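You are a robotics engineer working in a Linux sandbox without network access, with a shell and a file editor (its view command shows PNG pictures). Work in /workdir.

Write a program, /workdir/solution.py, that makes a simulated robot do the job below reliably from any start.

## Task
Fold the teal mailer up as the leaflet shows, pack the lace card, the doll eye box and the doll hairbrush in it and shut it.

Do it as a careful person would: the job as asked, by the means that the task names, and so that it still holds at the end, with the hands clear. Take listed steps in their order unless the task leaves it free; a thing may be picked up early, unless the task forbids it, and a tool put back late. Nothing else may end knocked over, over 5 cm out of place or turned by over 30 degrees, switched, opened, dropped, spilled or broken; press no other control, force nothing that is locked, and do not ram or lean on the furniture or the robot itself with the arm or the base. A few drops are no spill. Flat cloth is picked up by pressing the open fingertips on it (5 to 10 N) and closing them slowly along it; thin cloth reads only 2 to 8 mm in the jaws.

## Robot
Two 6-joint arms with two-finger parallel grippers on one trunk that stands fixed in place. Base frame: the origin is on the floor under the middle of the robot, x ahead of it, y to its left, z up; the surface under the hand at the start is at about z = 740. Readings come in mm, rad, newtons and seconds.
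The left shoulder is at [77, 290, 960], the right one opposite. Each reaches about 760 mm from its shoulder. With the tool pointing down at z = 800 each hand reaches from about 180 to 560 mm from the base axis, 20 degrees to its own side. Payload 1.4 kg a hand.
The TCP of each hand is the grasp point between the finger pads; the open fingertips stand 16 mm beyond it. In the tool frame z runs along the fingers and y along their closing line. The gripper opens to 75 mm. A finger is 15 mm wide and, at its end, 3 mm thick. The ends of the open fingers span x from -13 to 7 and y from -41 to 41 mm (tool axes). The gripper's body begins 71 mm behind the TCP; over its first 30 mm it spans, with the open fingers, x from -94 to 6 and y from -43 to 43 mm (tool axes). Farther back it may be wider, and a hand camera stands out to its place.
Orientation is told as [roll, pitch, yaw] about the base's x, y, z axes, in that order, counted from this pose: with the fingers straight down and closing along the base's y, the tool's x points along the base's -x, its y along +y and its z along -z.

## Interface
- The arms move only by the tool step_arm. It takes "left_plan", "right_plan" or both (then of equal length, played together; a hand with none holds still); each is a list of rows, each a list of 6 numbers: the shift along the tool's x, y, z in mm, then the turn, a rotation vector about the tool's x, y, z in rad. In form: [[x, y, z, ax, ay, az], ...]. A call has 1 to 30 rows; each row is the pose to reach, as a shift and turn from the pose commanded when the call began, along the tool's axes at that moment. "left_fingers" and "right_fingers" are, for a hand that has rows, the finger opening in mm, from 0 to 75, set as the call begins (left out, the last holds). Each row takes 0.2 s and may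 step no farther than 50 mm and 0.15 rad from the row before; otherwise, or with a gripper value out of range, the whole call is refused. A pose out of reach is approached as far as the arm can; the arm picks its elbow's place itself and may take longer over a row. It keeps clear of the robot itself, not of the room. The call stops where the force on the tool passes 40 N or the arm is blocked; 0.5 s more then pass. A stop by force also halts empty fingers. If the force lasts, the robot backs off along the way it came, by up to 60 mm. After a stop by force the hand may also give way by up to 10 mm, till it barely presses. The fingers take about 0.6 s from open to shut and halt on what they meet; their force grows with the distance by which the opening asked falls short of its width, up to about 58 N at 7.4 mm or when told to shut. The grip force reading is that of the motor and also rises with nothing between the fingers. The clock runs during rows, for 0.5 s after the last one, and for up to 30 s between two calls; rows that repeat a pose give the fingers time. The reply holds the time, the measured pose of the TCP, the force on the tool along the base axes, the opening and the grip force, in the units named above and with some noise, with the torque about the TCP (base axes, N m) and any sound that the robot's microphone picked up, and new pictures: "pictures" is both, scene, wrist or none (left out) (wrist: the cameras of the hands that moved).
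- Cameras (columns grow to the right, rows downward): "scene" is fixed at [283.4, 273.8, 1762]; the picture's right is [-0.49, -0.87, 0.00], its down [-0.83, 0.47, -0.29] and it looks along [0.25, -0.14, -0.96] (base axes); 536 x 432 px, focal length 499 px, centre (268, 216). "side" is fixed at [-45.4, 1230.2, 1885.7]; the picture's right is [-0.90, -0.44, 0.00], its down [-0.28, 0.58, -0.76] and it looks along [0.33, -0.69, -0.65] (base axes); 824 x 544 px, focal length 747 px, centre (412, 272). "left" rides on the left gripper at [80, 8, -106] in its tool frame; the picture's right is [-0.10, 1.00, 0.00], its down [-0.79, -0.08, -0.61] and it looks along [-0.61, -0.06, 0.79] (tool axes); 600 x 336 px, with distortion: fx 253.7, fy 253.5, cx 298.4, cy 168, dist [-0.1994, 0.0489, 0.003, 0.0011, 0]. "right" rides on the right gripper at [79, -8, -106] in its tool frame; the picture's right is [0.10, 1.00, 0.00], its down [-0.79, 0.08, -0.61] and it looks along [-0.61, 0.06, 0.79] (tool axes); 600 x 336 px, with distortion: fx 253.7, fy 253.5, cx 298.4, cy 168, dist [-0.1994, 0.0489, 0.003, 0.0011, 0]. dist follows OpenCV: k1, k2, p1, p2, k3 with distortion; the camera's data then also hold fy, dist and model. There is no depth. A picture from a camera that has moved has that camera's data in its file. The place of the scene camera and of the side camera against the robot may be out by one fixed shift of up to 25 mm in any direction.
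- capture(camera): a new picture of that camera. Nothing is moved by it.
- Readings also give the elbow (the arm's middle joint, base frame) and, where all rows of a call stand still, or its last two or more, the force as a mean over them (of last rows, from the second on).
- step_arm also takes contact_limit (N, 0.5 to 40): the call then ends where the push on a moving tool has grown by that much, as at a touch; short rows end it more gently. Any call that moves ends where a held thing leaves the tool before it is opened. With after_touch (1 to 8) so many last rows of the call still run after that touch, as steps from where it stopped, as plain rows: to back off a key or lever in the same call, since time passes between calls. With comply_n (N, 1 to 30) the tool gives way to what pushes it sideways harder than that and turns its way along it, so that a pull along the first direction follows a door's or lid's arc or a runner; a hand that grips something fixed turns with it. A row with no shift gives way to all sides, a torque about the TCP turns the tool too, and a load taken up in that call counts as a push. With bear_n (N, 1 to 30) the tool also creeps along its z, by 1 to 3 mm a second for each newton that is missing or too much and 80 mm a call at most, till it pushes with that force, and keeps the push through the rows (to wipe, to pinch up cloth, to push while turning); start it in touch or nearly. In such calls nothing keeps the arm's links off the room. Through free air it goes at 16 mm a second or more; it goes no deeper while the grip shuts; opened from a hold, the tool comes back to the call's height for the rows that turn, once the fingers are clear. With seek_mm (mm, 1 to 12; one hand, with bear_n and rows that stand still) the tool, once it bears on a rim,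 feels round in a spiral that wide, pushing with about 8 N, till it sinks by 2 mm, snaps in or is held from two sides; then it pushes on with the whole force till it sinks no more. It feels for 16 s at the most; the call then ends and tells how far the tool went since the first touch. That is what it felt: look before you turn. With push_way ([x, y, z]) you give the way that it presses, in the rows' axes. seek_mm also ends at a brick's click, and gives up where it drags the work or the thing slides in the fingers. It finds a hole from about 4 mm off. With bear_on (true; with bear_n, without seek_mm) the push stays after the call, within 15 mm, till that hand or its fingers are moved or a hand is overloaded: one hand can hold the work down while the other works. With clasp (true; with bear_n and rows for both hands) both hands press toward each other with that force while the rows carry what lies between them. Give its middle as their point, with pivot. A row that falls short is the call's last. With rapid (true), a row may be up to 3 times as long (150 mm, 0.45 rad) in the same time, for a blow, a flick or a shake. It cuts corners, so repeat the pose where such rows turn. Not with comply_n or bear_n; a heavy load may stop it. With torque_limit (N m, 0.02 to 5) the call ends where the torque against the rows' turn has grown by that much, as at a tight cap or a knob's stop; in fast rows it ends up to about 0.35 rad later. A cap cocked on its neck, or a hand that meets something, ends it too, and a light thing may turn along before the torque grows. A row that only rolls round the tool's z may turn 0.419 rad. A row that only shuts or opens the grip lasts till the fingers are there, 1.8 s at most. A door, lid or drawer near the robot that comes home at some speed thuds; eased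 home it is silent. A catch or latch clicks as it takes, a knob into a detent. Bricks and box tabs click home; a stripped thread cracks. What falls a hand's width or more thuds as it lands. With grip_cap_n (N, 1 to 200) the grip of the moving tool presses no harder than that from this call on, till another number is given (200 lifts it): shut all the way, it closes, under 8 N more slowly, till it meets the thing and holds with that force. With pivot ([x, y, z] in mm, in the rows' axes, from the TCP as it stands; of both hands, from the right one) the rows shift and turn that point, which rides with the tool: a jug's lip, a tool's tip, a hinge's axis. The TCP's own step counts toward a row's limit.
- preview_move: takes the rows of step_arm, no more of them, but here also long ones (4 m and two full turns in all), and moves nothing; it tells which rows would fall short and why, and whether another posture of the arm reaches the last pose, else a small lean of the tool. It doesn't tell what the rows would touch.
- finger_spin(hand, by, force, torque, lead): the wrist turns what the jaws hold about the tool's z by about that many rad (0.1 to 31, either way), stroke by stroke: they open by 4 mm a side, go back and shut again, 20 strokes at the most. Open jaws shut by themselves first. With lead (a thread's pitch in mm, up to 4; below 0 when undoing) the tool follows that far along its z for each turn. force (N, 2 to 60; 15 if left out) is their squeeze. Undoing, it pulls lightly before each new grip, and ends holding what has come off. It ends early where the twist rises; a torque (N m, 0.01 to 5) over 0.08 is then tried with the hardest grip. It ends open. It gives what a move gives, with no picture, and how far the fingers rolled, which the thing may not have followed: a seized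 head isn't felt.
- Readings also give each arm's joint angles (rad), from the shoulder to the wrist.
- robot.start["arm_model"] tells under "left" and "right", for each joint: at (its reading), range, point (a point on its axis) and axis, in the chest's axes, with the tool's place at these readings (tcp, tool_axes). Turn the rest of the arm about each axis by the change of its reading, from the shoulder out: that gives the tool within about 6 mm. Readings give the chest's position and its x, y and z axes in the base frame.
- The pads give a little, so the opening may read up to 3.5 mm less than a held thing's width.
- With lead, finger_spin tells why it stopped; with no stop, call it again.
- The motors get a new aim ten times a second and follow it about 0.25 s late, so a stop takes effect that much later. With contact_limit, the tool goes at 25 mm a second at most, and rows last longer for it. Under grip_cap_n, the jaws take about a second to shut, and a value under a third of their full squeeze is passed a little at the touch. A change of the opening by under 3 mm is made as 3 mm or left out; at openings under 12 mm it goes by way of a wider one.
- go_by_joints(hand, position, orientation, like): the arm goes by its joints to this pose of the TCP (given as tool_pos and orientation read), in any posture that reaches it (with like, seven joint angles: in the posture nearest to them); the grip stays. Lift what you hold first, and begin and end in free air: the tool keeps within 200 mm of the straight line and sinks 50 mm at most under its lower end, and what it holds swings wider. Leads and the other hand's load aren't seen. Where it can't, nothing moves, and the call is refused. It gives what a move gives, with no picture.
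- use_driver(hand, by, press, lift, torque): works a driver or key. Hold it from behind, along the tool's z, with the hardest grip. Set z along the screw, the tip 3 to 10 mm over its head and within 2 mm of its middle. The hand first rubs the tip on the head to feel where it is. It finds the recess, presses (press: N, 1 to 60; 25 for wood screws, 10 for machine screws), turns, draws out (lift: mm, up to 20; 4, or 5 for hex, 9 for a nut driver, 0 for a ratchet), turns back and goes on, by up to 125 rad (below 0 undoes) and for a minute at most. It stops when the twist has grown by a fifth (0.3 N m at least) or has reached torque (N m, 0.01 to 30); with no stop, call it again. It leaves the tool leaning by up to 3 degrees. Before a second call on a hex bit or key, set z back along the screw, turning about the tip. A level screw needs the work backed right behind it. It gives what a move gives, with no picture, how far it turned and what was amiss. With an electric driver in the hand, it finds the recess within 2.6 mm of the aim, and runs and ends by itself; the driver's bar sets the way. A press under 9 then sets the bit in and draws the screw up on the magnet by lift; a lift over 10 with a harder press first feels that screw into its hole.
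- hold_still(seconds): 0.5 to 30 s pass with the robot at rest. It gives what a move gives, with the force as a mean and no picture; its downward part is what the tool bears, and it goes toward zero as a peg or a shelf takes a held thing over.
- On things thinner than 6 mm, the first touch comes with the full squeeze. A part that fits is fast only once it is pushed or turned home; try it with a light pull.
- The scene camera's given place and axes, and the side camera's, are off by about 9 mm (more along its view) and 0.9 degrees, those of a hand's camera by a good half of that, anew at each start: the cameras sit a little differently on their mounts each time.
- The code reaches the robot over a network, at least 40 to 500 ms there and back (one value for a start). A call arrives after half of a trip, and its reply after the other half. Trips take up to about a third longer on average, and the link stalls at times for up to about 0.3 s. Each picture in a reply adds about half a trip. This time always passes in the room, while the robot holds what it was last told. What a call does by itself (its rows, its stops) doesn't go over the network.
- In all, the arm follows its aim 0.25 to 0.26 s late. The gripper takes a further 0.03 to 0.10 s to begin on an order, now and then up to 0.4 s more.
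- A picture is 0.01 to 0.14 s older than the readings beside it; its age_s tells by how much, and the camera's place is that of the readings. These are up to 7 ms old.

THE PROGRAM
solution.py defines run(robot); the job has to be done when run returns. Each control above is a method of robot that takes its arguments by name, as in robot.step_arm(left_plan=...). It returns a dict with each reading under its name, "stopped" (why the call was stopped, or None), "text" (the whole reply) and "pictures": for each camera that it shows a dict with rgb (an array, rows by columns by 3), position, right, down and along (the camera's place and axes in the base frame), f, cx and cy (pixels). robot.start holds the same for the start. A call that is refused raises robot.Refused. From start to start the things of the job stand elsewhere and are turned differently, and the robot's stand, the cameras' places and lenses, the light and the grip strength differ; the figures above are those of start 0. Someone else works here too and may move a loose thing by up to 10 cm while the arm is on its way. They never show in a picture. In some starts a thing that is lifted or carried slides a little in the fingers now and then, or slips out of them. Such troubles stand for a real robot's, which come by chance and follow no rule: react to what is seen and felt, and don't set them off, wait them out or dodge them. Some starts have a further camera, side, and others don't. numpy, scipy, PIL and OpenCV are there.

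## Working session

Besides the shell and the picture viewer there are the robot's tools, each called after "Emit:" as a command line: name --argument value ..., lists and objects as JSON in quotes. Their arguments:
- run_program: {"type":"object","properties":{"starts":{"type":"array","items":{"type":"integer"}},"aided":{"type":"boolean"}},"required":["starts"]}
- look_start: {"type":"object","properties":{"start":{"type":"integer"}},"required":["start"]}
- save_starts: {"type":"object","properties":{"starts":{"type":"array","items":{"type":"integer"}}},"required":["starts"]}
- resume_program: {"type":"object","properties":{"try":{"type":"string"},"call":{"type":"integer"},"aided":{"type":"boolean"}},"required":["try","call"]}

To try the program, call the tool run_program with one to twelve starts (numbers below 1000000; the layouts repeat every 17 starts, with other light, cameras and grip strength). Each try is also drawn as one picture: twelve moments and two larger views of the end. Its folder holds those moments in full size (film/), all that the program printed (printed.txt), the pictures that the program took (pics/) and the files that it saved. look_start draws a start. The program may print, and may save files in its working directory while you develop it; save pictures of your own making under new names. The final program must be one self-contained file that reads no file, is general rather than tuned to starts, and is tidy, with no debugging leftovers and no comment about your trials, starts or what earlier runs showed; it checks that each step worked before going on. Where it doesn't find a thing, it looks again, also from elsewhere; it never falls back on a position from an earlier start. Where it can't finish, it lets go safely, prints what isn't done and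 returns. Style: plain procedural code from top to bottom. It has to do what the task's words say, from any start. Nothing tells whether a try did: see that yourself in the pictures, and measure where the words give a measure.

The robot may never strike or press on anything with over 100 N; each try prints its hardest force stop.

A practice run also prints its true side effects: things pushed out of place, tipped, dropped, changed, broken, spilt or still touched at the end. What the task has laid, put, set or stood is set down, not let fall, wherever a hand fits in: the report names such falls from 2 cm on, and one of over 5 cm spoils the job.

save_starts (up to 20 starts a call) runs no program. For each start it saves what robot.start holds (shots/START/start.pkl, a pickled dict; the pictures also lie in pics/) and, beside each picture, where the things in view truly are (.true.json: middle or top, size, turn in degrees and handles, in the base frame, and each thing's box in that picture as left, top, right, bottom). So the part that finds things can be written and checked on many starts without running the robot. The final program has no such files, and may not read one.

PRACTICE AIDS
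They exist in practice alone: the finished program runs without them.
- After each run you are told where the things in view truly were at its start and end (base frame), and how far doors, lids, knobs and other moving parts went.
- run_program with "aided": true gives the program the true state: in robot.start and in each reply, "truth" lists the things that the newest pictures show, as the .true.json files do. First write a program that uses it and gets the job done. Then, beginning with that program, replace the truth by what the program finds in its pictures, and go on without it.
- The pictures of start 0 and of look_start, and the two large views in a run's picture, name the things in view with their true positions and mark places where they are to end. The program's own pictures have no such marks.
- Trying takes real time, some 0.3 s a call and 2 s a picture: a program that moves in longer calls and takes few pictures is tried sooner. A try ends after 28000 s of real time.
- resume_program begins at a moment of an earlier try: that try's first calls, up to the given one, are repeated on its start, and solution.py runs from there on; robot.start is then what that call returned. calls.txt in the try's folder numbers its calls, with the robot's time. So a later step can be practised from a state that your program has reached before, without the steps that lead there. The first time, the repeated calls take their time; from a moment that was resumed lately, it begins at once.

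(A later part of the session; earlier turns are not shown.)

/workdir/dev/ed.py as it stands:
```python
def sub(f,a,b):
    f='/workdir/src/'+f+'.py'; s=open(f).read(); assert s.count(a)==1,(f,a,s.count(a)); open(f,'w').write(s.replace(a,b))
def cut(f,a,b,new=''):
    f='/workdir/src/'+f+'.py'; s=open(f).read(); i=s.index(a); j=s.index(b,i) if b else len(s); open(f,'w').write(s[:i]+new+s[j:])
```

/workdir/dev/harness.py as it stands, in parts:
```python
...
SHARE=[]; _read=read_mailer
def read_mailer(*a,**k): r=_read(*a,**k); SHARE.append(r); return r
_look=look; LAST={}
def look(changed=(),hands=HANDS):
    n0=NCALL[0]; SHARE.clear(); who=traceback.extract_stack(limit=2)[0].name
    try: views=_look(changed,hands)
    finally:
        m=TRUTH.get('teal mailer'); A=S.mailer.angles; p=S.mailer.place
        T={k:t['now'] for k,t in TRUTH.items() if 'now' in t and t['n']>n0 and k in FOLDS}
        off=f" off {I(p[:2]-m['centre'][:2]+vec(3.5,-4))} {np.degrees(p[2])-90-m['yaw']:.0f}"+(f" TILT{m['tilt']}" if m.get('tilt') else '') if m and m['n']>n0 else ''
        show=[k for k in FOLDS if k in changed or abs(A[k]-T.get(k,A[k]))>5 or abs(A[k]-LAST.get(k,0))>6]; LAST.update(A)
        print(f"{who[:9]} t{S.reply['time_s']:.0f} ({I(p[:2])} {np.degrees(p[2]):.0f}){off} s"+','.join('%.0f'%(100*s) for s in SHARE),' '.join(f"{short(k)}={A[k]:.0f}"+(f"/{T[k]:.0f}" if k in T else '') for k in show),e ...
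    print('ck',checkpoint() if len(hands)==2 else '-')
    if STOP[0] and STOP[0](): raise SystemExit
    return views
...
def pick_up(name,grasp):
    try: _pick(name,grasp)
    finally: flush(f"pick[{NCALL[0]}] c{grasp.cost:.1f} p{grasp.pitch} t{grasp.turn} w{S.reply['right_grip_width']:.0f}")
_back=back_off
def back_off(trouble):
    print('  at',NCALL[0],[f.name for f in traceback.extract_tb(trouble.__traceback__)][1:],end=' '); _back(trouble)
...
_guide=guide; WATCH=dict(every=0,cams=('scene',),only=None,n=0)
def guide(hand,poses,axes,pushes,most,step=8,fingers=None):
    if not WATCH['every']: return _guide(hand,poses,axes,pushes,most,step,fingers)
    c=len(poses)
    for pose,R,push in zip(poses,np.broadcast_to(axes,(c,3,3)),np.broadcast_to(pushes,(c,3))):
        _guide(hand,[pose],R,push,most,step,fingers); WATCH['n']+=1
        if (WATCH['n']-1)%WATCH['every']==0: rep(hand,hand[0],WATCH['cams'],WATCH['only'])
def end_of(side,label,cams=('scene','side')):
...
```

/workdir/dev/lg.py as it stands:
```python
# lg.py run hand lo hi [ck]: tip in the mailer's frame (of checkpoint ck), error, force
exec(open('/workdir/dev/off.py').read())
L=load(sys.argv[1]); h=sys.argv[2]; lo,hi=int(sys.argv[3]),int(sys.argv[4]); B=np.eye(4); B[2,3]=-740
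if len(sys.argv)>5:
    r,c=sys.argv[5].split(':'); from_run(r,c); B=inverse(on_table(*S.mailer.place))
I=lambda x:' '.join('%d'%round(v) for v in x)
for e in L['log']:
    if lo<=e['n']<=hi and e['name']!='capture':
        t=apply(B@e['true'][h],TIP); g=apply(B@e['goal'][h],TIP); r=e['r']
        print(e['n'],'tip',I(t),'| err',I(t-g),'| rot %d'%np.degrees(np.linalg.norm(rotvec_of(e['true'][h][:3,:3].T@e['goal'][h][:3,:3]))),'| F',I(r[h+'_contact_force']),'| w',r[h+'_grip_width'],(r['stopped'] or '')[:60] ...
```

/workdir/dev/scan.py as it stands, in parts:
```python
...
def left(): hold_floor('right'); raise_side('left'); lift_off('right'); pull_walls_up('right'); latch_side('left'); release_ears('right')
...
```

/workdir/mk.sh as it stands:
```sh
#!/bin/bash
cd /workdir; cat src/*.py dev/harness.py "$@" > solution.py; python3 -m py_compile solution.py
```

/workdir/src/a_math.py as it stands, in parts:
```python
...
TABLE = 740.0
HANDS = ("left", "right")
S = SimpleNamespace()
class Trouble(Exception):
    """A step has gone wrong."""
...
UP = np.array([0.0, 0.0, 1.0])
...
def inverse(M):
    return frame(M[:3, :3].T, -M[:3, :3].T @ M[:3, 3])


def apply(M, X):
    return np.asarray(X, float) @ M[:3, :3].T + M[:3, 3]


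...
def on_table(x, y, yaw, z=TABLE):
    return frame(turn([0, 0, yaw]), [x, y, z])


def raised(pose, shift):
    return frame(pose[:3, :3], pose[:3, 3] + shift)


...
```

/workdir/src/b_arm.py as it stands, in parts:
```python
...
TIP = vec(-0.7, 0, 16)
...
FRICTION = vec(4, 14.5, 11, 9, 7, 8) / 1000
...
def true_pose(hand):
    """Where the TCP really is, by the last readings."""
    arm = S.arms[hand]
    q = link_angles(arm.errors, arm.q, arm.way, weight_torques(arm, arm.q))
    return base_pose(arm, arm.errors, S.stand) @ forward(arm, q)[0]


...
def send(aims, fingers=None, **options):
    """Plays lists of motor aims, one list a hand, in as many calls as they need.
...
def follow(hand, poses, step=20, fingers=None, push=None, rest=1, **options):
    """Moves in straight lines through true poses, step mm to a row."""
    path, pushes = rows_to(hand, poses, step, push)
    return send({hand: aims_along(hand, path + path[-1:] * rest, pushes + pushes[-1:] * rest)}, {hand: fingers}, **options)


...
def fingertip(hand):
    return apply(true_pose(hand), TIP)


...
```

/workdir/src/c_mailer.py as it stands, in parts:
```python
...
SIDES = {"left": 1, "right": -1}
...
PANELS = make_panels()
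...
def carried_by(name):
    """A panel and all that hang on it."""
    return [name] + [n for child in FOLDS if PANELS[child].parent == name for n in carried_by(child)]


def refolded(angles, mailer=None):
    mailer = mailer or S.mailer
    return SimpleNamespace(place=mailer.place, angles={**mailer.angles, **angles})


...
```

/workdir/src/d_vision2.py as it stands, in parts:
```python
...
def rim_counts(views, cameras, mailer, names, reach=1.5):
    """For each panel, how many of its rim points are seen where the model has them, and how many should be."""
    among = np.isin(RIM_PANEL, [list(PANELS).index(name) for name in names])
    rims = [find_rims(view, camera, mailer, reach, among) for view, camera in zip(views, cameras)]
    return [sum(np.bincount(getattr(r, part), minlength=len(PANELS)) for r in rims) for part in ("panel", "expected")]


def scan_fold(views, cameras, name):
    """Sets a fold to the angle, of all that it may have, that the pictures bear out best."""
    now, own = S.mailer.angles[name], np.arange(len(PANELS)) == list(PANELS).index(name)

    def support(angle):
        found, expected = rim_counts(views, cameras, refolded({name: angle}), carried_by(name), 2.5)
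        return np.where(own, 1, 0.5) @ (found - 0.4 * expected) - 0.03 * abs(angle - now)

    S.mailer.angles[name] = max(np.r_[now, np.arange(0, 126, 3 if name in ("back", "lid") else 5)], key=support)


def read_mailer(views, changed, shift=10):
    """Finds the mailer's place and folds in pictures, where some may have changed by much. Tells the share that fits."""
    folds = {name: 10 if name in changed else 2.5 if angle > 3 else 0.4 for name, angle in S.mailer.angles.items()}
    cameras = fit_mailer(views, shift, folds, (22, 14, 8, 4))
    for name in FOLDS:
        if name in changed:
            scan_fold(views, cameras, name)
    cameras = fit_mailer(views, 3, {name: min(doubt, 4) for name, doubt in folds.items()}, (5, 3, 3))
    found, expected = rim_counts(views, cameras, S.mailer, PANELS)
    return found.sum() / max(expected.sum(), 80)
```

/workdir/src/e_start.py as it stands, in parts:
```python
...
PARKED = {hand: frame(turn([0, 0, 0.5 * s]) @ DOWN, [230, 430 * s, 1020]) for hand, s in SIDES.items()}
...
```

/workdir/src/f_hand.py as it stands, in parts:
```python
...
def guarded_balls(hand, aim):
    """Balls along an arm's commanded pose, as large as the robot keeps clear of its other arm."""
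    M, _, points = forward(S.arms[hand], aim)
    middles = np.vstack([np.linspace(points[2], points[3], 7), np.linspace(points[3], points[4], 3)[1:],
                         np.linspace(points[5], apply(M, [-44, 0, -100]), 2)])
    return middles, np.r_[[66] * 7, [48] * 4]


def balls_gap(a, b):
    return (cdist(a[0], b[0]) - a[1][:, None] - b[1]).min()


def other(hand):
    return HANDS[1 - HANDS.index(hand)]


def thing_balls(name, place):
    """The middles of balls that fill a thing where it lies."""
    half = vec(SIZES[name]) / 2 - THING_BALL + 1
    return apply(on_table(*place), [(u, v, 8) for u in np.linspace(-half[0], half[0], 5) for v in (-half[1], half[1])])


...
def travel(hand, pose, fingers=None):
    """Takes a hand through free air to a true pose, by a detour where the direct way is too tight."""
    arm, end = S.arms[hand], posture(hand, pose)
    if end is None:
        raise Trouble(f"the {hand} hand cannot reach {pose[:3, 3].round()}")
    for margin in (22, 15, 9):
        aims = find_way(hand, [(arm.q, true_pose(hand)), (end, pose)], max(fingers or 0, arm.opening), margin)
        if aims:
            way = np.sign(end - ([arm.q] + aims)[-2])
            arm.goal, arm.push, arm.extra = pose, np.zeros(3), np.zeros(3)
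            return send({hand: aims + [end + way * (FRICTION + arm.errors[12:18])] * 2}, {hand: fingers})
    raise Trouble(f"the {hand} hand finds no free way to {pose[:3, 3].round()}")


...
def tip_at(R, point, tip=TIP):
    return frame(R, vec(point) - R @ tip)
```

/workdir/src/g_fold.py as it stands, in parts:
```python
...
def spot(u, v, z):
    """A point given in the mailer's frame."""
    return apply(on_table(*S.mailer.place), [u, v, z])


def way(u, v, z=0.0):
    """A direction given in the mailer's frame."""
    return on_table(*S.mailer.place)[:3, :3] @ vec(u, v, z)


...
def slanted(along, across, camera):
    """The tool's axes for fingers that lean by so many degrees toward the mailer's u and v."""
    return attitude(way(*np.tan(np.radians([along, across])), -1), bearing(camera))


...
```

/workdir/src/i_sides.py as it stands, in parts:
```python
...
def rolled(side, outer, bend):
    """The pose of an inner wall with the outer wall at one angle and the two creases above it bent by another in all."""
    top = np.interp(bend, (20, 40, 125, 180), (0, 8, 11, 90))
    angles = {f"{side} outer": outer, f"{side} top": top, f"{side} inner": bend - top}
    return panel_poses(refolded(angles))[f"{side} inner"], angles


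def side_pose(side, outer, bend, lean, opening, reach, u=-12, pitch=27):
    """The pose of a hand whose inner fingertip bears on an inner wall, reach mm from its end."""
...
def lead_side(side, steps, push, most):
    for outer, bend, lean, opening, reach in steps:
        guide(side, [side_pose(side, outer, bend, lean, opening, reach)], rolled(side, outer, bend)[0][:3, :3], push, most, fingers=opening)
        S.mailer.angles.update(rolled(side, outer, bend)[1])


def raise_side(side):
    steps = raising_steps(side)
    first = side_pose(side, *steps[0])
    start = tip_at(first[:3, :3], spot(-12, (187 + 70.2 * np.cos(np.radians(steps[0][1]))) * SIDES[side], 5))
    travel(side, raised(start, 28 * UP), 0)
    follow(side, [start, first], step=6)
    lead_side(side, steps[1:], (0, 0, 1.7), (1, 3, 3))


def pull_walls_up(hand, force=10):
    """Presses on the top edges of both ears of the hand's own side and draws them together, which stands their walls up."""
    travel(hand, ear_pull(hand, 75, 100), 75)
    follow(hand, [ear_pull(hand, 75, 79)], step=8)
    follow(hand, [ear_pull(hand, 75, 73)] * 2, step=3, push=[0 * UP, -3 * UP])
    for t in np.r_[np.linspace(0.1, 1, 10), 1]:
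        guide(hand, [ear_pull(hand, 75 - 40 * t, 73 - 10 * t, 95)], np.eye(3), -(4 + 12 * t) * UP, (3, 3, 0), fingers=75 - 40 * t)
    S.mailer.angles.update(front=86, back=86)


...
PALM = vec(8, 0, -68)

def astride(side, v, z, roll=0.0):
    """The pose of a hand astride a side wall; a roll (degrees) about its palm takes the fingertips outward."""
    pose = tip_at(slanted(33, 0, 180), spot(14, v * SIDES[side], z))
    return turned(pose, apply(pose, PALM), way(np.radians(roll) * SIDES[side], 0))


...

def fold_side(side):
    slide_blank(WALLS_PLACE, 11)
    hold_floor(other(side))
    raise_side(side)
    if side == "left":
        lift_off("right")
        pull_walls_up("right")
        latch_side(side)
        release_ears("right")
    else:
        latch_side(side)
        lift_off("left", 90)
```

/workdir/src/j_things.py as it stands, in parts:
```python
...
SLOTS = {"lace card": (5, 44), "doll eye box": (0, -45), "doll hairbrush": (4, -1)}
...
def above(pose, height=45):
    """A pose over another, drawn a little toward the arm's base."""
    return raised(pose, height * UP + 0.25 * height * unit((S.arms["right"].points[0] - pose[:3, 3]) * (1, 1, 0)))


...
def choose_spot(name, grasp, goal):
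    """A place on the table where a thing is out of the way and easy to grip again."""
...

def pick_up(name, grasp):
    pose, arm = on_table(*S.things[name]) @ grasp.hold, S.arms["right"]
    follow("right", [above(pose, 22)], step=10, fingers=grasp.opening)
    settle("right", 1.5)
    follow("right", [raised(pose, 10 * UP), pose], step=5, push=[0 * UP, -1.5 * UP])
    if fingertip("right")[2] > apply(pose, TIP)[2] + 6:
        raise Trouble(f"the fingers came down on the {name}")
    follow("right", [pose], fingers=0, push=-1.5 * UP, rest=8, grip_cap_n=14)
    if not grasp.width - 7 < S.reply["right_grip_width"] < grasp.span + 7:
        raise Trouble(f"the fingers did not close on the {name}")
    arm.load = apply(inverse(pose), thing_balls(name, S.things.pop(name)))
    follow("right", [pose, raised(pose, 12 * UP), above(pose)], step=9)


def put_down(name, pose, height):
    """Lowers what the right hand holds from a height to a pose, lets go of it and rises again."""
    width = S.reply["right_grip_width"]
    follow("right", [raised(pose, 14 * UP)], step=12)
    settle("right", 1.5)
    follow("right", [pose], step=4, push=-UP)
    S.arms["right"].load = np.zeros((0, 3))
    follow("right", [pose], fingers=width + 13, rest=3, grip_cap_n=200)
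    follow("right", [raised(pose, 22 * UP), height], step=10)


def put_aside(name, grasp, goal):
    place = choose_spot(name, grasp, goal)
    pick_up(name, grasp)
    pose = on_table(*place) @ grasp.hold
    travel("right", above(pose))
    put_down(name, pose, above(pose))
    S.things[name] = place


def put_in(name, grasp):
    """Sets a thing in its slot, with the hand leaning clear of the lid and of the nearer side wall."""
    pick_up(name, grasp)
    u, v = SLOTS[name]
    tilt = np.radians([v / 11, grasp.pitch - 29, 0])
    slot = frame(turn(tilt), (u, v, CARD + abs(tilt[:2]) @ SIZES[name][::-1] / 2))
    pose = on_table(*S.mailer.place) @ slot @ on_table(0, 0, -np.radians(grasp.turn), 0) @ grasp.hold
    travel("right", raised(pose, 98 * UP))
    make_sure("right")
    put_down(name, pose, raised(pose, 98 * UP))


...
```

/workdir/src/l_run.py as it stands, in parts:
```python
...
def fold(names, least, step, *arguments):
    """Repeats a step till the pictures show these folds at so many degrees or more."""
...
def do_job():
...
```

Emit:
resume_program --try "068_start14" --call 651 --aided true

```text
start 14: the program ran to its end; ended at 1117 s after 23 calls; force stops 0; side effects: mailer is still touched; mailer right side is still touched; mailer right inner is still touched; mailer flap is still touched; mailer right roll is still touched; picture: runs/069_start14/film.png
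truly, at the start (base frame, mm): teal mailer middle [334.0, 241.0, 741.0], turned -64.0 degrees; lace card middle [502.0, -90.0, 748.0], turned -128.0 degrees; teal mailer inside top [338.0, 243.0, 743.0], turned -64.0 degrees; doll eye box middle [297.0, -42.0, 748.0], turned 153.0 degrees; doll hairbrush middle [609.0, 21.0, 748.0], turned -164.0 degrees; pinned hair strip middle [285.0, -496.0, 756.0], turned 0.0 degrees; pinned hair strip middle [341.0, -496.0, 756.0], turned 0.0 degrees; teal mailer front wall middle [247.0, 198.0, 741.0], turned to 0.0 degrees (shut 90.0, open 0.0); pinned hair strip middle [397.0, -496.0, 756.0], turned 0.0 degrees; teal mailer back wall middle [422.0, 285.0, 741.0], turned to -0.0 degrees (shut 90.0, open 0.0); teal mailer right outer wall middle [394.0, 120.0, 741.0], turned to -0.0 degrees (shut 90.0, open 0.0); teal mailer right front ear middle [302.0, 89.0, 741.0], turned to -0.0 degrees (shut 90.0, open 0.0); teal mailer left outer wall middle [275.0, 363.0, 741.0], turned to 0.0 degrees (shut 90.0, open 0.0); teal mailer left front ear middle [193.0, 309.0, 741.0], turned to -0.0 degrees (shut 90.0, open 0.0); pinned hair strip middle [453.0, -496.0, 756.0], turned 0.0 degrees; teal mailer right back ear middle [475.0, 174.0, 741.0], turned to 0.0 degrees (shut 90.0, open 0.0)
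truly, at the end (base frame, mm): teal mailer middle [387.0, 123.0, 741.0], turned -90.0 degrees; lace card middle [529.0, -103.0, 748.0], turned -91.0 degrees; teal mailer inside top [391.0, 123.0, 743.0], turned -90.0 degrees; doll eye box middle [250.0, -98.0, 748.0], turned 64.0 degrees; doll hairbrush middle [624.0, -70.0, 748.0], turned -157.0 degrees; teal mailer right outer wall middle [387.0, 25.0, 778.0], turned to 90.0 degrees (shut 90.0, open 0.0); teal mailer right inner wall middle [387.0, 31.0, 780.0], turned to 100.1 degrees (shut 90.0, open 0.0); teal mailer right back ear middle [423.0, 28.0, 778.0], turned to 89.6 degrees (shut 90.0, open 0.0); teal mailer right front ear middle [353.0, 28.0, 777.0], turned to 89.6 degrees (shut 90.0, open 0.0); teal mailer right wall top middle [387.0, 28.0, 815.0], turned to 80.2 degrees (shut 90.0, open 0.0); teal mailer front wall middle [325.0, 123.0, 778.0], turned to 89.0 degrees (shut 90.0, open 0.0); teal mailer left inner wall middle [387.0, 215.0, 779.0], turned to 97.4 degrees (shut 90.0, open 0.0); teal mailer left outer wall middle [387.0, 222.0, 778.0], turned to 89.7 degrees (shut 90.0, open 0.0); teal mailer left wall top middle [387.0, 218.0, 815.0], turned to 81.9 degrees (shut 90.0, open 0.0); teal mailer back wall middle [450.0, 123.0, 778.0], turned to 87.5 degrees (shut 90.0, open 0.0); teal mailer right lid wing middle [459.0, 9.0, 874.0], turned to 0.0 degrees (shut 90.0, open 0.0)
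truly, parts that move: teal mailer front wall turns from 90 (shut) to 0 (open) degrees: 0 at the start, 0 to 89.3 on the way, 89 at the end; teal mailer back wall turns from 90 (shut) to 0 (open) degrees: -0 at the start, -0 to 87.7 on the way, 87.5 at the end; teal mailer right outer wall turns from 90 (shut) to 0 (open) degrees: -0 at the start, -0 to 90.4 on the way, 90 at the end; teal mailer right front ear turns from 90 (shut) to 0 (open) degrees: -0 at the start, -0 to 90.1 on the way, 89.6 at the end; teal mailer left outer wall turns from 90 (shut) to 0 (open) degrees: 0 at the start, 0 to 89.7 on the way, 89.7 at the end; teal mailer left front ear turns from 90 (shut) to 0 (open) degrees: -0 at the start, -0 to 89.6 on the way, 89.5 at the end; teal mailer right back ear turns from 90 (shut) to 0 (open) degrees: 0 at the start, 0 to 90.1 on the way, 89.6 at the end; teal mailer left lid wing turns from 90 (shut) to 0 (open) degrees: 24.5 at the start, 24.5 to 24.5 on the way, 24.5 at the end
  closed [654] o90 t50 i124 end -5.8 4.8 | tip 13 -91 17 w14.5 g3 F3 4 -3 clicks 0
  12 {} [656] o90 t52 i123 end -4.9 4.5 | tip 13 -92 15 w14.0 g0 F3 5 8 clicks 0
  18 {} [658] o90 t62 i114 end -4.4 3.5 | tip 12 -92 12 w13.8 g0 F-1 1 17 clicks 0
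  18 {} [660] o90 t65 i110 end -4.6 3.2 | tip 12 -93 12 w13.8 g0 F1 3 19 clicks 0
  18 {'fingers': 0, 'grip_cap_n': 3, 'rest': 10} [662] o90 t77 i104 end 0.5 1.6 | tip 12 -95 11 w9.2 g6 F-2 0 18 clicks 0
  18 {'fingers': 0, 'grip_cap_n': 5, 'rest': 10} [664] o90 t80 i101 end 0.5 1.3 | tip 12 -95 11 w9.2 g6 F0 2 20 clicks 0
  SOUND 665 heard: click, click
  18 {'fingers': 0, 'grip_cap_n': 7, 'rest': 10} [666] o90 t80 i100 end 0.5 1.2 | tip 12 -95 11 w9.2 g6 F-1 2 22 clicks 2
  18 {'fingers': 0, 'grip_cap_n': 10, 'rest': 10} [668] o90 t80 i100 end 0.5 1.2 | tip 12 -95 11 w9.2 g6 F-1 1 21 clicks 2
  18 {'fingers': 0, 'grip_cap_n': 14, 'rest': 10} [670] o90 t80 i100 end 0.5 1.2 | tip 12 -94 11 w9.2 g15 F-4 -2 21 clicks 2
  22 {} [672] o90 t80 i100 end 0.5 1.2 | tip 11 -96 9 w9.2 g14 F-2 2 22 clicks 2
  26 {} [674] o90 t80 i100 end 0.5 1.2 | tip 12 -95 10 w9.2 g14 F-2 -1 24 clicks 2
real 28 cpu 1 sim 1117.2
```

```bash
cd /workdir && python3 - <<'E'
import sys; sys.path.insert(0,'dev')
from ed import *
cut('d_vision2','def scan_fold(','def read_mailer','''def side_angles(side, outer, bend):
    """The folds of a side whose two upper creases are bent by so much in all and left to themselves."""
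    top = np.interp(bend, (20, 60, 115, 180), (0, 8, 39, 90))
    return {f"{side} outer": outer, f"{side} top": top, f"{side} inner": bend - top}


def scan_fold(views, cameras, name):
    """Sets a fold to the angle, of all that it may have, that the pictures bear out best; an outer wall with its whole side."""
    def support(angles):
        found, expected = rim_counts(views, cameras, refolded(angles), carried_by(name), 2.5)
        weights = [1 if panel in angles else 0.5 for panel in PANELS]
        return weights @ (found - 0.4 * expected) - 0.03 * max([abs(angles[n] - S.mailer.angles[n]) for n in angles])

    if "outer" in name:
        side = name.split()[0]
        choices = [side_angles(side, outer, bend) for outer in range(0, 76, 5) for bend in range(15, 136, 8)] + [side_angles(side, 90, 180)]
    else:
        choices = [{name: angle} for angle in range(0, 126, 3 if name in ("back", "lid") else 5)]
    S.mailer = refolded(max([{n: S.mailer.angles[n] for n in choices[0]}] + choices, key=support))


''')
sub('d_vision2','''    folds = {name: 10 if name in changed else 2.5''','''    loose = [n for name in changed for n in (carried_by(name) if "outer" in name else [name])]
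    folds = {name: 10 if name in loose else 2.5''')
cut('i_sides','def astride(','def fold_side','''def astride(side, v, z):
    return tip_at(slanted(33, 0, 180), spot(14, v * SIDES[side], z))


def latch_side(side):
    """Presses a side's top down with the palm while the fingers close gently on its two walls, till the tabs click."""
    def press(force, **options):
        follow(side, [astride(side, 94.5, max(fingertip(side)[2] - TABLE, 11))], push=-force * UP, **{"rest": 3, **options})

    arm, S.clicks = S.arms[side], 0
    for step in ((90, 120, 3, 57, 12, -4, 29), (90, 130, 2, 51, 12, 4, 31), (90, 140, 1, 45, 12, 12, 33)):
        guide(side, [side_pose(side, *step)], rolled(side, *step[:2])[0][:3, :3], (0, 0, 1.5), (2, 3, 4), fingers=step[3])
    guide(side, [astride(side, 79, 30), astride(side, 81, 25)], np.eye(3), -UP, (2, 2, 3))
    follow(side, [astride(side, 94, 20)], step=3, fingers=15, rest=6, push=-2 * UP)
    arm.contact = PALM
    press(12)
    for squeeze in (3, 6, 4):
        press(19, fingers=15, grip_cap_n=200)
        press(19, fingers=0, grip_cap_n=squeeze, rest=10)
        for force in (21, 23, 25, 27):
            if S.clicks < 2:
                press(force)
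        if S.clicks >= 2:
            break
    press(22, fingers=15, grip_cap_n=200)
    press(26)
    follow(side, [astride(side, 94.5, 14)])
    arm.contact = TIP
    follow(side, [astride(side, 94.5, 16)], fingers=26)
    follow(side, [astride(side, 94.5, 16), raised(astride(side, 94.5, 92), way(-36, 0))], step=12)
    S.mailer.angles.update(side_angles(side, *((90, 180) if S.clicks else (51, 115))))


''')
sub('i_sides','''def pull_walls_up(hand, force=10):''','''def raise_side_again(side):
    """Takes a side that has sprung back between the open fingers and stands it up."""
    outer, top, inner = [S.mailer.angles[name] for name in carried_by(f"{side} outer")]
    steps = [(angle, min(top + inner, 110), 94 - angle, 75, 14) for angle in np.linspace(outer, 90, 8)]
    first = side_pose(side, *steps[0])
    travel(side, raised(first, -40 * first[:3, 2] + 10 * UP), 75)
    follow(side, [first], step=6)
    lead_side(side, steps[1:] + [(90, 110, 4, 63, 12)], (0, 0, 0.5), (1, 3, 2))


def pull_walls_up(hand):''')
sub('i_sides','''    raise_side(side)
    if side == "left":''','''    if S.mailer.angles[f"{side} inner"] < 60:
        raise_side(side)
    else:
        raise_side_again(side)
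    if side == "left":''')
E
cat > dev/x.py <<'E'
RESUME=(67,671)
def main():
    S.mailer.angles.update(side_angles('right',90,180)); look(['right outer'])
    WATCH.update(every=2,cams=('scene','side'),only=('right outer','right top','right inner'))
    fold(['right outer'],80,fold_side,'right'); WATCH.update(every=0); do_job()
STOP[0]=lambda: len(S.packed)>2
E
./mk.sh dev/x.py
```

```text
(no output)
```

Emit:
resume_program --try "067_start14" --call 671 --aided true

```text
start 14: the program ran to its end; ended at 1246 s after 78 calls; force stops 0; side effects: mailer lid is still touched; mailer left dust is still touched; mailer right side is still touched; mailer right roll is still touched; mailer right inner is still touched; picture: runs/070_start14/film.png
truly, at the start (base frame, mm): teal mailer middle [334.0, 241.0, 741.0], turned -64.0 degrees; lace card middle [502.0, -90.0, 748.0], turned -128.0 degrees; teal mailer inside top [338.0, 243.0, 743.0], turned -64.0 degrees; doll eye box middle [297.0, -42.0, 748.0], turned 153.0 degrees; doll hairbrush middle [609.0, 21.0, 748.0], turned -164.0 degrees; pinned hair strip middle [285.0, -496.0, 756.0], turned 0.0 degrees; pinned hair strip middle [341.0, -496.0, 756.0], turned 0.0 degrees; teal mailer front wall middle [247.0, 198.0, 741.0], turned to 0.0 degrees (shut 90.0, open 0.0); pinned hair strip middle [397.0, -496.0, 756.0], turned 0.0 degrees; teal mailer back wall middle [422.0, 285.0, 741.0], turned to -0.0 degrees (shut 90.0, open 0.0); teal mailer right outer wall middle [394.0, 120.0, 741.0], turned to -0.0 degrees (shut 90.0, open 0.0); teal mailer right front ear middle [302.0, 89.0, 741.0], turned to -0.0 degrees (shut 90.0, open 0.0); teal mailer left outer wall middle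 [275.0, 363.0, 741.0], turned to 0.0 degrees (shut 90.0, open 0.0); teal mailer left front ear middle [193.0, 309.0, 741.0], turned to -0.0 degrees (shut 90.0, open 0.0); pinned hair strip middle [453.0, -496.0, 756.0], turned 0.0 degrees; teal mailer right back ear middle [475.0, 174.0, 741.0], turned to 0.0 degrees (shut 90.0, open 0.0)
truly, at the end (base frame, mm): teal mailer middle [300.0, -304.0, 909.0], turned 36.0 degrees; lace card middle [529.0, -103.0, 748.0], turned -91.0 degrees; teal mailer inside top [298.0, -301.0, 908.0], turned 36.0 degrees; doll eye box middle [250.0, -98.0, 748.0], turned 64.0 degrees; doll hairbrush middle [624.0, -70.0, 748.0], turned -157.0 degrees; teal mailer right outer wall middle [360.0, -242.0, 997.0], turned to 54.3 degrees (shut 90.0, open 0.0); teal mailer right back ear middle [330.0, -222.0, 975.0], turned to 85.4 degrees (shut 90.0, open 0.0); teal mailer right front ear middle [350.0, -283.0, 1002.0], turned to 86.9 degrees (shut 90.0, open 0.0); teal mailer right inner wall middle [323.0, -242.0, 1025.0], turned to 111.9 degrees (shut 90.0, open 0.0); teal mailer right wall top middle [353.0, -227.0, 1034.0], turned to -3.2 degrees (shut 90.0, open 0.0); teal mailer back wall middle [257.0, -245.0, 909.0], turned to 86.7 degrees (shut 90.0, open 0.0); teal mailer front wall middle [293.0, -354.0, 960.0], turned to 89.6 degrees (shut 90.0, open 0.0); teal mailer right lid wing middle [264.0, -168.0, 1036.0], turned to 0.0 degrees (shut 90.0, open 0.0); teal mailer lid middle [188.0, -223.0, 972.0], turned to -6.9 degrees (shut 90.0, open 0.0); teal mailer left inner wall middle [213.0, -344.0, 885.0], turned to 97.9 degrees (shut 90.0, open 0.0); teal mailer left wall top middle [186.0, -342.0, 908.0], turned to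 81.4 degrees (shut 90.0, open 0.0)
truly, parts that move: teal mailer front wall turns from 90 (shut) to 0 (open) degrees: 0 at the start, 0 to 89.6 on the way, 89.6 at the end; teal mailer back wall turns from 90 (shut) to 0 (open) degrees: -0 at the start, -0 to 87.7 on the way, 86.7 at the end; teal mailer right outer wall turns from 90 (shut) to 0 (open) degrees: -0 at the start, -0 to 90.4 on the way, 54.3 at the end; teal mailer right front ear turns from 90 (shut) to 0 (open) degrees: -0 at the start, -0 to 94.4 on the way, 86.9 at the end; teal mailer left outer wall turns from 90 (shut) to 0 (open) degrees: 0 at the start, 0 to 89.7 on the way, 89.7 at the end; teal mailer left front ear turns from 90 (shut) to 0 (open) degrees: -0 at the start, -0 to 89.6 on the way, 89.6 at the end; teal mailer right back ear turns from 90 (shut) to 0 (open) degrees: 0 at the start, 0 to 93.5 on the way, 85.4 at the end; teal mailer left lid wing turns from 90 (shut) to 0 (open) degrees: 24.5 at the start, 24.5 to 24.5 on the way, 24.5 at the end
main t1134 (386 118 -1) off 1 -9 -1 s97 front=91 back=87 LFear=86/90 LBear=84 Lwing=25/24 Louter=90/90 Ltop=92/82 Linner=90/97 RFear=82/86 RBear=84 Router=51/51 Rtop=40/39 Rinner=76/76 ck 678
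  r push 0 0 -0|tip -8 -120 58|lag 2 3 6|w75 [687] 389 123 741 y0 t0 Rinner=77 Router=52 Rtop=40
  r push 0 0 0|tip -7 -105 65|lag 0 1 1|w75 [691] 389 123 741 y0 t0 Rinner=77 Router=55 Rtop=40
  r push -0 0 0|tip -6 -92 66|lag -2 -0 0|w75 [695] 389 123 741 y0 t0 Rinner=78 Router=66 Rtop=38
  r push -1 0 1|tip -9 -81 62|lag -2 1 1|w75 [699] 389 123 741 y0 t0 Rinner=77 Router=75 Rtop=38
  r push -1 1 0|tip -9 -80 60|lag 5 7 -7|w69 [703] 389 123 741 y0 t0 Rinner=111 Router=78 Rtop=6
  r push 2 0 -4|tip -7 -82 58|lag 19 4 -21|w69 [707] 389 123 741 y0 t0 Rinner=112 Router=78 Rtop=6
  r push 2 -2 -4|tip -6 -82 56|lag 20 0 -31|w69 [711] 390 123 741 y0 t0 Rinner=113 Router=79 Rtop=5
fold t1245 (221 -270 38) off -76 30 -88 TILT44 s0,14,3,41,0,8,8,6 front=79/90 back=96/87 lid=-0/-7 tuck=-12/-1 LBear=84/90 Ltop=45/81 Linner=85/98 Rwing=35/0 Router=30/54 Rtop=42/-3 Rinner=77/112 TROUBLE the mailer could not be made out
real 123 cpu 39 sim 1245.3
```

```bash
cd /workdir && python3 - <<'E'
import sys; sys.path.insert(0,'dev')
from ed import *
cut('i_sides','def raise_side_again(','def pull_walls_up','''def raise_side_again(side):
    """Takes a side that has sprung back between the fingers and stands it up."""
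    outer = S.mailer.angles[f"{side} outer"]
    first = side_pose(side, outer, 108, 92 - outer, 68, 24)
    travel(side, raised(first, -40 * first[:3, 2] + 10 * UP), 68)
    follow(side, [first], step=6)
    steps = [(angle, 108, 92 - angle, 48, 24) for angle in np.linspace(outer, 91, 7)]
    lead_side(side, steps + [(91, 114, 2, 49, 21), (90, 120, 3, 52, 16)], (0, 0, 0.3), (1, 3, 1))


''')
sub('i_sides','''    arm.contact = PALM
    press(12)
''','''    if S.reply[side + "_grip_width"] > 21:
        raise Trouble(f"the {side} inner wall is jammed")
    arm.contact = PALM
    press(12)
''')
sub('i_sides','(90, 120, 3, 57, 12, -4, 29), (90, 130, 2, 51, 12, 4, 31)','(90, 122, 3, 55, 13, -4, 29), (90, 130, 2, 51, 12, 4, 31)')
sub('f_hand','''            way = np.sign(end - ([arm.q] + aims)[-2])
            arm.goal, arm.push, arm.extra = pose, np.zeros(3), np.zeros(3)
            return send({hand: aims + [end + way * (FRICTION + arm.errors[12:18])] * 2}, {hand: fingers})
''','''            aims += [end + np.sign(end - ([arm.q] + aims)[-2]) * (FRICTION + arm.errors[12:18])] * 2
            arm.goal, arm.push, arm.extra = pose, np.zeros(3), np.zeros(3)
            if fingers is not None and fingers < arm.opening - 10 and fingertip(hand)[2] < TABLE + 200:
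                send({hand: aims[:len(aims) // 2]})
                aims = aims[len(aims) // 2:]
            return send({hand: aims}, {hand: fingers})
''')
sub('f_hand','''by a detour where the direct way is too tight."""''','''by a detour where the direct way is too tight.

    Fingers close only half way there, so that they catch nothing that they have just left.
    """''')
s=open('dev/harness.py').read()
s=s.replace('''    if not WATCH['every']: return _guide(hand,poses,axes,pushes,most,step,fingers)
''','')
s=s.replace('''        if (WATCH['n']-1)%WATCH['every']==0:''','''        who=[f.name for f in traceback.extract_stack() if f.name not in('sweep','guide','lead_side')][-1]; LAGS[who]=max(LAGS.get(who,0),np.linalg.norm(apply(pose,TIP)-fingertip(hand)))
        if WATCH['every'] and (WATCH['n']-1)%WATCH['every']==0:''')
s=s.replace("_look=look; LAST={}","_look=look; LAST={}; LAGS={}")
s=s.replace("""for k in show),end=' ')""","""for k in show),*[f'{k[:6]}~{v:.0f}' for k,v in LAGS.items()],end=' '); LAGS.clear()""")
open('dev/harness.py','w').write(s)
E
cat > dev/x.py <<'E'
RESUME=(70,678)
def main():
    WATCH.update(every=2,cams=('scene','side'),only=('right outer','right top','right inner'))
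    fold(['right outer'],80,fold_side,'right'); WATCH.update(every=0); do_job()
STOP[0]=lambda: len(S.packed)>2
E
./mk.sh dev/x.py
```

```text
(no output)
```

Emit:
resume_program --try "070_start14" --call 678 --aided true

```text
start 14: the program ran to its end; ended at 1420 s after 185 calls; force stops 0; side effects: order lace is still touched; picture: runs/071_start14/film.png
truly, at the start (base frame, mm): teal mailer middle [334.0, 241.0, 741.0], turned -64.0 degrees; lace card middle [502.0, -90.0, 748.0], turned -128.0 degrees; teal mailer inside top [338.0, 243.0, 743.0], turned -64.0 degrees; doll eye box middle [297.0, -42.0, 748.0], turned 153.0 degrees; doll hairbrush middle [609.0, 21.0, 748.0], turned -164.0 degrees; pinned hair strip middle [285.0, -496.0, 756.0], turned 0.0 degrees; pinned hair strip middle [341.0, -496.0, 756.0], turned 0.0 degrees; teal mailer front wall middle [247.0, 198.0, 741.0], turned to 0.0 degrees (shut 90.0, open 0.0); pinned hair strip middle [397.0, -496.0, 756.0], turned 0.0 degrees; teal mailer back wall middle [422.0, 285.0, 741.0], turned to -0.0 degrees (shut 90.0, open 0.0); teal mailer right outer wall middle [394.0, 120.0, 741.0], turned to -0.0 degrees (shut 90.0, open 0.0); teal mailer right front ear middle [302.0, 89.0, 741.0], turned to -0.0 degrees (shut 90.0, open 0.0); teal mailer left outer wall middle [275.0, 363.0, 741.0], turned to 0.0 degrees (shut 90.0, open 0.0); teal mailer left front ear middle [193.0, 309.0, 741.0], turned to -0.0 degrees (shut 90.0, open 0.0); pinned hair strip middle [453.0, -496.0, 756.0], turned 0.0 degrees; teal mailer right back ear middle [475.0, 174.0, 741.0], turned to 0.0 degrees (shut 90.0, open 0.0)
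truly, at the end (base frame, mm): teal mailer middle [386.0, 77.0, 741.0], turned -89.0 degrees; lace card middle [453.0, -145.0, 953.0], turned -159.0 degrees; teal mailer inside top [390.0, 77.0, 743.0], turned -89.0 degrees; doll eye box middle [250.0, -98.0, 748.0], turned 64.0 degrees; doll hairbrush middle [624.0, -70.0, 748.0], turned -157.0 degrees; teal mailer right lid wing middle [452.0, -36.0, 875.0], turned to 0.0 degrees (shut 90.0, open 0.0); teal mailer left lid wing middle [437.0, 190.0, 875.0], turned to 24.5 degrees (shut 90.0, open 0.0); teal mailer left wall top middle [384.0, 172.0, 815.0], turned to 81.7 degrees (shut 90.0, open 0.0); teal mailer tuck flap middle [454.0, 78.0, 967.0], turned to -0.7 degrees (shut 90.0, open 0.0); teal mailer right wall top middle [387.0, -18.0, 815.0], turned to 87.8 degrees (shut 90.0, open 0.0); pinned hair strip middle [453.0, -208.0, 756.0], turned -180.0 degrees; pinned hair strip middle [397.0, -208.0, 756.0], turned -180.0 degrees; teal mailer left front ear middle [350.0, 172.0, 777.0], turned to 89.6 degrees (shut 90.0, open 0.0); teal mailer left outer wall middle [384.0, 175.0, 778.0], turned to 89.7 degrees (shut 90.0, open 0.0); pinned hair strip middle [509.0, -207.0, 756.0], turned -180.0 degrees; teal mailer lid middle [451.0, 78.0, 874.0], turned to -1.3 degrees (shut 90.0, open 0.0)
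truly, parts that move: teal mailer front wall turns from 90 (shut) to 0 (open) degrees: 0 at the start, 0 to 89.4 on the way, 89.4 at the end; teal mailer back wall turns from 90 (shut) to 0 (open) degrees: -0 at the start, -0 to 89.2 on the way, 89.2 at the end; teal mailer right outer wall turns from 90 (shut) to 0 (open) degrees: -0 at the start, -0 to 90.3 on the way, 89.6 at the end; teal mailer right front ear turns from 90 (shut) to 0 (open) degrees: -0 at the start, -0 to 90.1 on the way, 89.5 at the end; teal mailer left outer wall turns from 90 (shut) to 0 (open) degrees: 0 at the start, 0 to 89.7 on the way, 89.7 at the end; teal mailer left front ear turns from 90 (shut) to 0 (open) degrees: -0 at the start, -0 to 89.6 on the way, 89.6 at the end; teal mailer right back ear turns from 90 (shut) to 0 (open) degrees: 0 at the start, 0 to 90.4 on the way, 89.5 at the end; teal mailer left lid wing turns from 90 (shut) to 0 (open) degrees: 24.5 at the start, 24.5 to 24.5 on the way, 24.5 at the end
0 t0 Rinner=76 Router=49 Rtop=40
  r push -0 0 1|tip -10 -108 71|lag 1 1 2|w48 [691] 389 123 741 y0 t0 Rinner=76 Router=65 Rtop=40
  r push -0 0 1|tip -8 -93 70|lag -1 2 3|w48 [695] 389 123 741 y0 t0 Rinner=76 Router=77 Rtop=40
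  r push -1 1 1|tip -12 -78 67|lag -0 3 3|w48 [699] 389 123 741 y0 t0 Rinner=76 Router=89 Rtop=40
  r push -0 1 0|tip -15 -75 54|lag 4 1 1|w52 [703] 389 123 741 y0 t0 Rinner=82 Router=88 Rtop=42
  r push 1 0 -1|tip -1 -78 36|lag 6 3 9|w51 [707] 389 123 741 y0 t0 Rinner=94 Router=86 Rtop=46
  r push 1 -0 -3|tip 10 -83 19|lag 4 4 11|w45 [711] 389 123 741 y0 t0 Rinner=103 Router=88 Rtop=49
fold t1233 (387 117 -2) off 2 -9 -1 s98 front=91/89 back=87/88 LFear=86/90 LBear=84 Lwing=25/24 Louter=90/90 Ltop=92/82 Linner=90 RFear=82/86 RBear=84/85 Router=52/51 Rtop=39/40 Rinner=77/76 raise_~6 latch_~12 ck 746
  r push 0 0 -0|tip -11 -124 65|lag 3 2 5|w48 [755] 390 122 741 y-1 t0 Rinner=76 Router=50 Rtop=40
  r push 0 0 1|tip -9 -108 69|lag 1 1 4|w48 [759] 390 122 741 y-1 t0 Rinner=76 Router=64 Rtop=40
  r push -0 0 1|tip -7 -94 70|lag -2 3 3|w48 [763] 390 122 741 y-1 t0 Rinner=76 Router=76 Rtop=40
  r push -1 1 1|tip -12 -78 67|lag 0 4 3|w48 [767] 390 122 741 y-1 t0 Rinner=76 Router=88 Rtop=40
  r push -1 1 0|tip -15 -75 54|lag 4 1 2|w52 [771] 390 122 741 y-1 t0 Rinner=82 Router=88 Rtop=42
  r push 0 0 -0|tip 1 -78 38|lag 4 3 7|w51 [775] 390 122 741 y-1 t0 Rinner=93 Router=86 Rtop=45
  r push 0 1 -3|tip 6 -84 14|lag 8 4 16|w45 [779] 390 122 741 y-1 t0 Rinner=104 Router=88 Rtop=50
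  SOUND 785 heard: click, click
fold t1306 (389 118 -2) off 1 -9 -1 s96 Ltop=92/82 Linner=90/98 Router=92/90 Rtop=91/90 Rinner=90/90 raise_~6 latch_~18 ck 799
slide_box t1343 (384 71 0) off 1 -10 -1 s96 Ltop=93/82 Linner=90/98 ck 824
  pick[834] c0.0 p29 t0 w44 card:r62(-4 -5 -1)
  REACH 835 right  an: row 27 (row 27: the arm would meet the other arm; short by 12.0 mm and 0.0 rad)
  at 836 ['put_in', 'travel', 'send'] Trying again: the right arm was held back
pack t1376 (384 72 0) off 1 -9 -1 s98 Ltop=94/82 Linner=90/98 ck 843
  find card:l61(-85 19 -40) card:r48(-75 -23 43) card:s35(250 134 -21)
  at 843 ['approach', 'choose_grasp'] Trying again: there is no way to grip the lace card
pack t1389 (383 71 0) off 0 -10 -1 s96 Ltop=94/82 Linner=90/98 ck 850
  find card:l38(200 -29 -85) card:r48(-79 -30 43) card:s34(256 136 -21) card:r48(-151 55 63) card:r49(182 328 59) card:r33(21 78 89) card:r34(-58 104 67)
TROUBLE the lace card was not found
real 187 cpu 17 sim 1419.8
```

```bash
cd /workdir && python3 dev/lg.py 71 right 712 738 70:678; python3 dev/lg.py 71 right 780 792 71:746
```

```text
712 tip 12 -82 18 | err -2 -1 -7 | rot 0 | F 2 5 -1 | w 45.3  
713 tip 11 -93 15 | err -3 1 -5 | rot 0 | F 2 3 0 | w 15.4  
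714 tip 11 -94 13 | err -3 1 -2 | rot 0 | F -2 1 15 | w 15.4  
715 tip 10 -94 11 | err -4 0 -2 | rot 0 | F -4 -1 21 | w 15.4  
716 tip 10 -96 10 | err -4 -1 -1 | rot 0 | F -2 0 24 | w 13.1  
717 tip 10 -95 10 | err -4 -1 -1 | rot 0 | F -4 -2 25 | w 13.1  
718 tip 8 -97 8 | err -6 -3 -3 | rot 1 | F -2 0 27 | w 13.1  
719 tip 10 -96 10 | err -4 -1 -1 | rot 1 | F -4 -1 27 | w 13.1  
720 tip 7 -99 4 | err -7 -4 -7 | rot 2 | F -1 3 30 | w 13.1  
721 tip 10 -95 12 | err -4 0 1 | rot 0 | F 0 0 18 | w 15.0  
722 tip 9 -97 10 | err -5 -2 -2 | rot 0 | F 0 1 22 | w 12.4  
723 tip 10 -95 11 | err -4 -1 0 | rot 0 | F -5 -3 23 | w 12.4  
724 tip 9 -97 9 | err -5 -2 -2 | rot 1 | F -3 -1 26 | w 12.2  
725 tip 9 -97 7 | err -5 -2 -4 | rot 1 | F -4 -4 27 | w 12.2  
726 tip 8 -98 8 | err -6 -3 -3 | rot 1 | F 0 2 27 | w 12.2  
727 tip 11 -95 11 | err -3 0 0 | rot 0 | F -3 -2 22 | w 15.2  
728 tip 10 -97 10 | err -4 -2 -1 | rot 0 | F -1 1 24 | w 12.2  
729 tip 10 -96 10 | err -4 -1 -1 | rot 1 | F -5 -5 24 | w 12.2  
730 tip 8 -98 8 | err -6 -3 -3 | rot 1 | F -2 -1 28 | w 12.2  
731 tip 10 -96 10 | err -4 -1 -1 | rot 1 | F -3 -2 25 | w 12.2  
732 tip 8 -98 8 | err -6 -3 -3 | rot 1 | F 0 2 28 | w 12.0  
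733 tip 10 -94 10 | err -4 0 -1 | rot 0 | F -4 -2 26 | w 15.0  
734 tip 9 -97 8 | err -5 -2 -3 | rot 1 | F -1 1 27 | w 14.7  
735 tip 12 -94 15 | err -2 1 1 | rot 0 | F 1 2 -2 | w 15.0  
736 tip 14 -92 16 | err 0 2 0 | rot 0 | F 0 2 0 | w 26.0  
737 tip -24 -98 89 | err -2 -4 -3 | rot 1 | F 0 -1 -1 | w 26.0  
738 tip -24 -98 90 | err -2 -3 -2 | rot 1 | F 0 -1 -1 | w 26.0  
780 tip 8 -81 16 | err -6 0 -9 | rot 1 | F 3 6 -2 | w 44.6  
781 tip 9 -92 15 | err -5 2 -5 | rot 1 | F 0 2 0 | w 14.7  
782 tip 8 -93 12 | err -6 1 -3 | rot 1 | F -3 -2 15 | w 14.7  
783 tip 6 -95 9 | err -8 -1 -3 | rot 1 | F -2 2 24 | w 14.7  
784 tip 8 -96 10 | err -6 -1 -1 | rot 1 | F -3 -3 25 | w 9.9  
785 tip 6 -98 7 | err -8 -3 -4 | rot 1 | F -2 0 26 | w 9.2  CLICKCLICK
786 tip 8 -94 8 | err -6 1 -3 | rot 1 | F -4 -1 24 | w 15.2  
787 tip 6 -96 6 | err -8 -1 -5 | rot 1 | F 0 4 24 | w 15.2  
788 tip 13 -95 12 | err -1 -1 -2 | rot 0 | F 0 0 -1 | w 15.4  
789 tip 13 -96 12 | err -1 -2 -4 | rot 0 | F 0 0 -2 | w 26.2  
790 tip -23 -95 90 | err -1 -1 -2 | rot 0 | F 0 -1 -2 | w 26.2  
791 tip -23 -95 90 | err -1 0 -2 | rot 0 | F 1 0 -1 | w 26.2  
792 tip -23 -95 90 | err -1 0 -2 | rot 0 | F 1 0 -1 | w 26.2  
```

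```bash
cd /workdir && python3 - <<'E'
import sys; sys.path.insert(0,'dev')
from ed import *
cut('i_sides','''    press(12)
    for squeeze''','''    press(22, fingers=15''','''    for light in (9, 15, 5):
        press(light, fingers=15, grip_cap_n=200)
        for squeeze in (3, 7, 13):
            if S.reply[side + "_grip_width"] > 10.3:
                press(light, fingers=0, grip_cap_n=squeeze, rest=8)
        for force in (16, 19, 22, 24, 26):
            if S.clicks < 2:
                press(force, grip_cap_n=3)
        if S.clicks >= 2:
            break
''')
sub('i_sides','''    press(26)
''','''    press(25)
''')
sub('f_hand','''    for margin in (22, 15, 9):
''','''    mate = other(hand)
    in_way = balls_gap(guarded_balls(hand, end), guarded_balls(mate, S.arms[mate].aim)) < 30
    if in_way and fingertip(mate)[2] > TABLE + 200 and not len(S.arms[mate].load) and pose is not PARKED[hand]:
        travel(mate, PARKED[mate])
    for margin in (22, 15, 9):
''')
sub('f_hand','''    Fingers close only half way there, so that they catch nothing that they have just left.
''','''    The other hand makes way if it is idle. Fingers close only half way there, so that they catch nothing they have just left.
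''')
sub('j_things','''    pick_up(name, grasp)
    u, v = SLOTS[name]''','''    travel("left", PARKED["left"])
    pick_up(name, grasp)
    u, v = SLOTS[name]''')
sub('j_things','''    arm.load = apply(inverse(pose), thing_balls(name, S.things.pop(name)))
''','''    S.taken = (name, S.things[name], pose)
    arm.load = apply(inverse(pose), thing_balls(name, S.things.pop(name)))
''')
sub('j_things','''def put_down(name, pose, height):
    """Lowers what the right hand holds from a height to a pose, lets go of it and rises again."""
    width = S.reply["right_grip_width"]
''','''def put_down(pose, height):
    """Lowers what the right hand holds from a height to a pose, lets go of it and rises again."""
    width = S.reply["right_grip_width"]
''')
sub('j_things','''def put_aside(name, grasp, goal):
    place = choose_spot(name, grasp, goal)
    pick_up(name, grasp)
    pose = on_table(*place) @ grasp.hold
    travel("right", above(pose))
    put_down(name, pose, above(pose))
    S.things[name] = place
''','''def put_on_table(name, place, pose):
    travel("right", above(pose))
    put_down(pose, above(pose))
    S.things[name] = place


def put_aside(name, grasp, goal):
    place = choose_spot(name, grasp, goal)
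    pick_up(name, grasp)
    put_on_table(name, place, on_table(*place) @ grasp.hold)
''')
sub('j_things','put_down(name, pose, raised(pose, 98 * UP))','put_down(pose, raised(pose, 98 * UP))')
cut('f_look','def back_off(',None,'''def withdraw(hand):
    """Stops a hand pressing; it lets go of the card, or puts a thing back where it took it, and rises."""
    arm, width = S.arms[hand], S.reply[hand + "_grip_width"]
    arm.goal, arm.push, arm.extra, arm.contact = true_pose(hand), np.zeros(3), np.zeros(3), TIP
    if len(arm.load) and width > 5:
        follow(hand, [raised(arm.goal, max(TABLE + 105 - fingertip(hand)[2], 0) * UP)], step=10)
        put_on_table(*S.taken)
    elif fingertip(hand)[2] < TABLE + 215:
        arm.load = np.zeros((0, 3))
        follow(hand, [arm.goal], fingers=min(width + 20 * (width > arm.opening + 1), 75), rest=3, grip_cap_n=200)
        follow(hand, [raised(arm.goal, 25 * UP - 25 * arm.goal[:3, 2])], step=10)
    arm.load = np.zeros((0, 3))


def back_off(trouble):
    print("Backing off:", trouble)
    for hand in HANDS:
        for _ in range(2):
            try:
                withdraw(hand)
                break
            except Trouble as more:
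                print("Backing off:", more)


''')
E
cat > dev/x.py <<'E'
RESUME=(71,824)
E
./mk.sh dev/x.py
```

```text
(no output)
```

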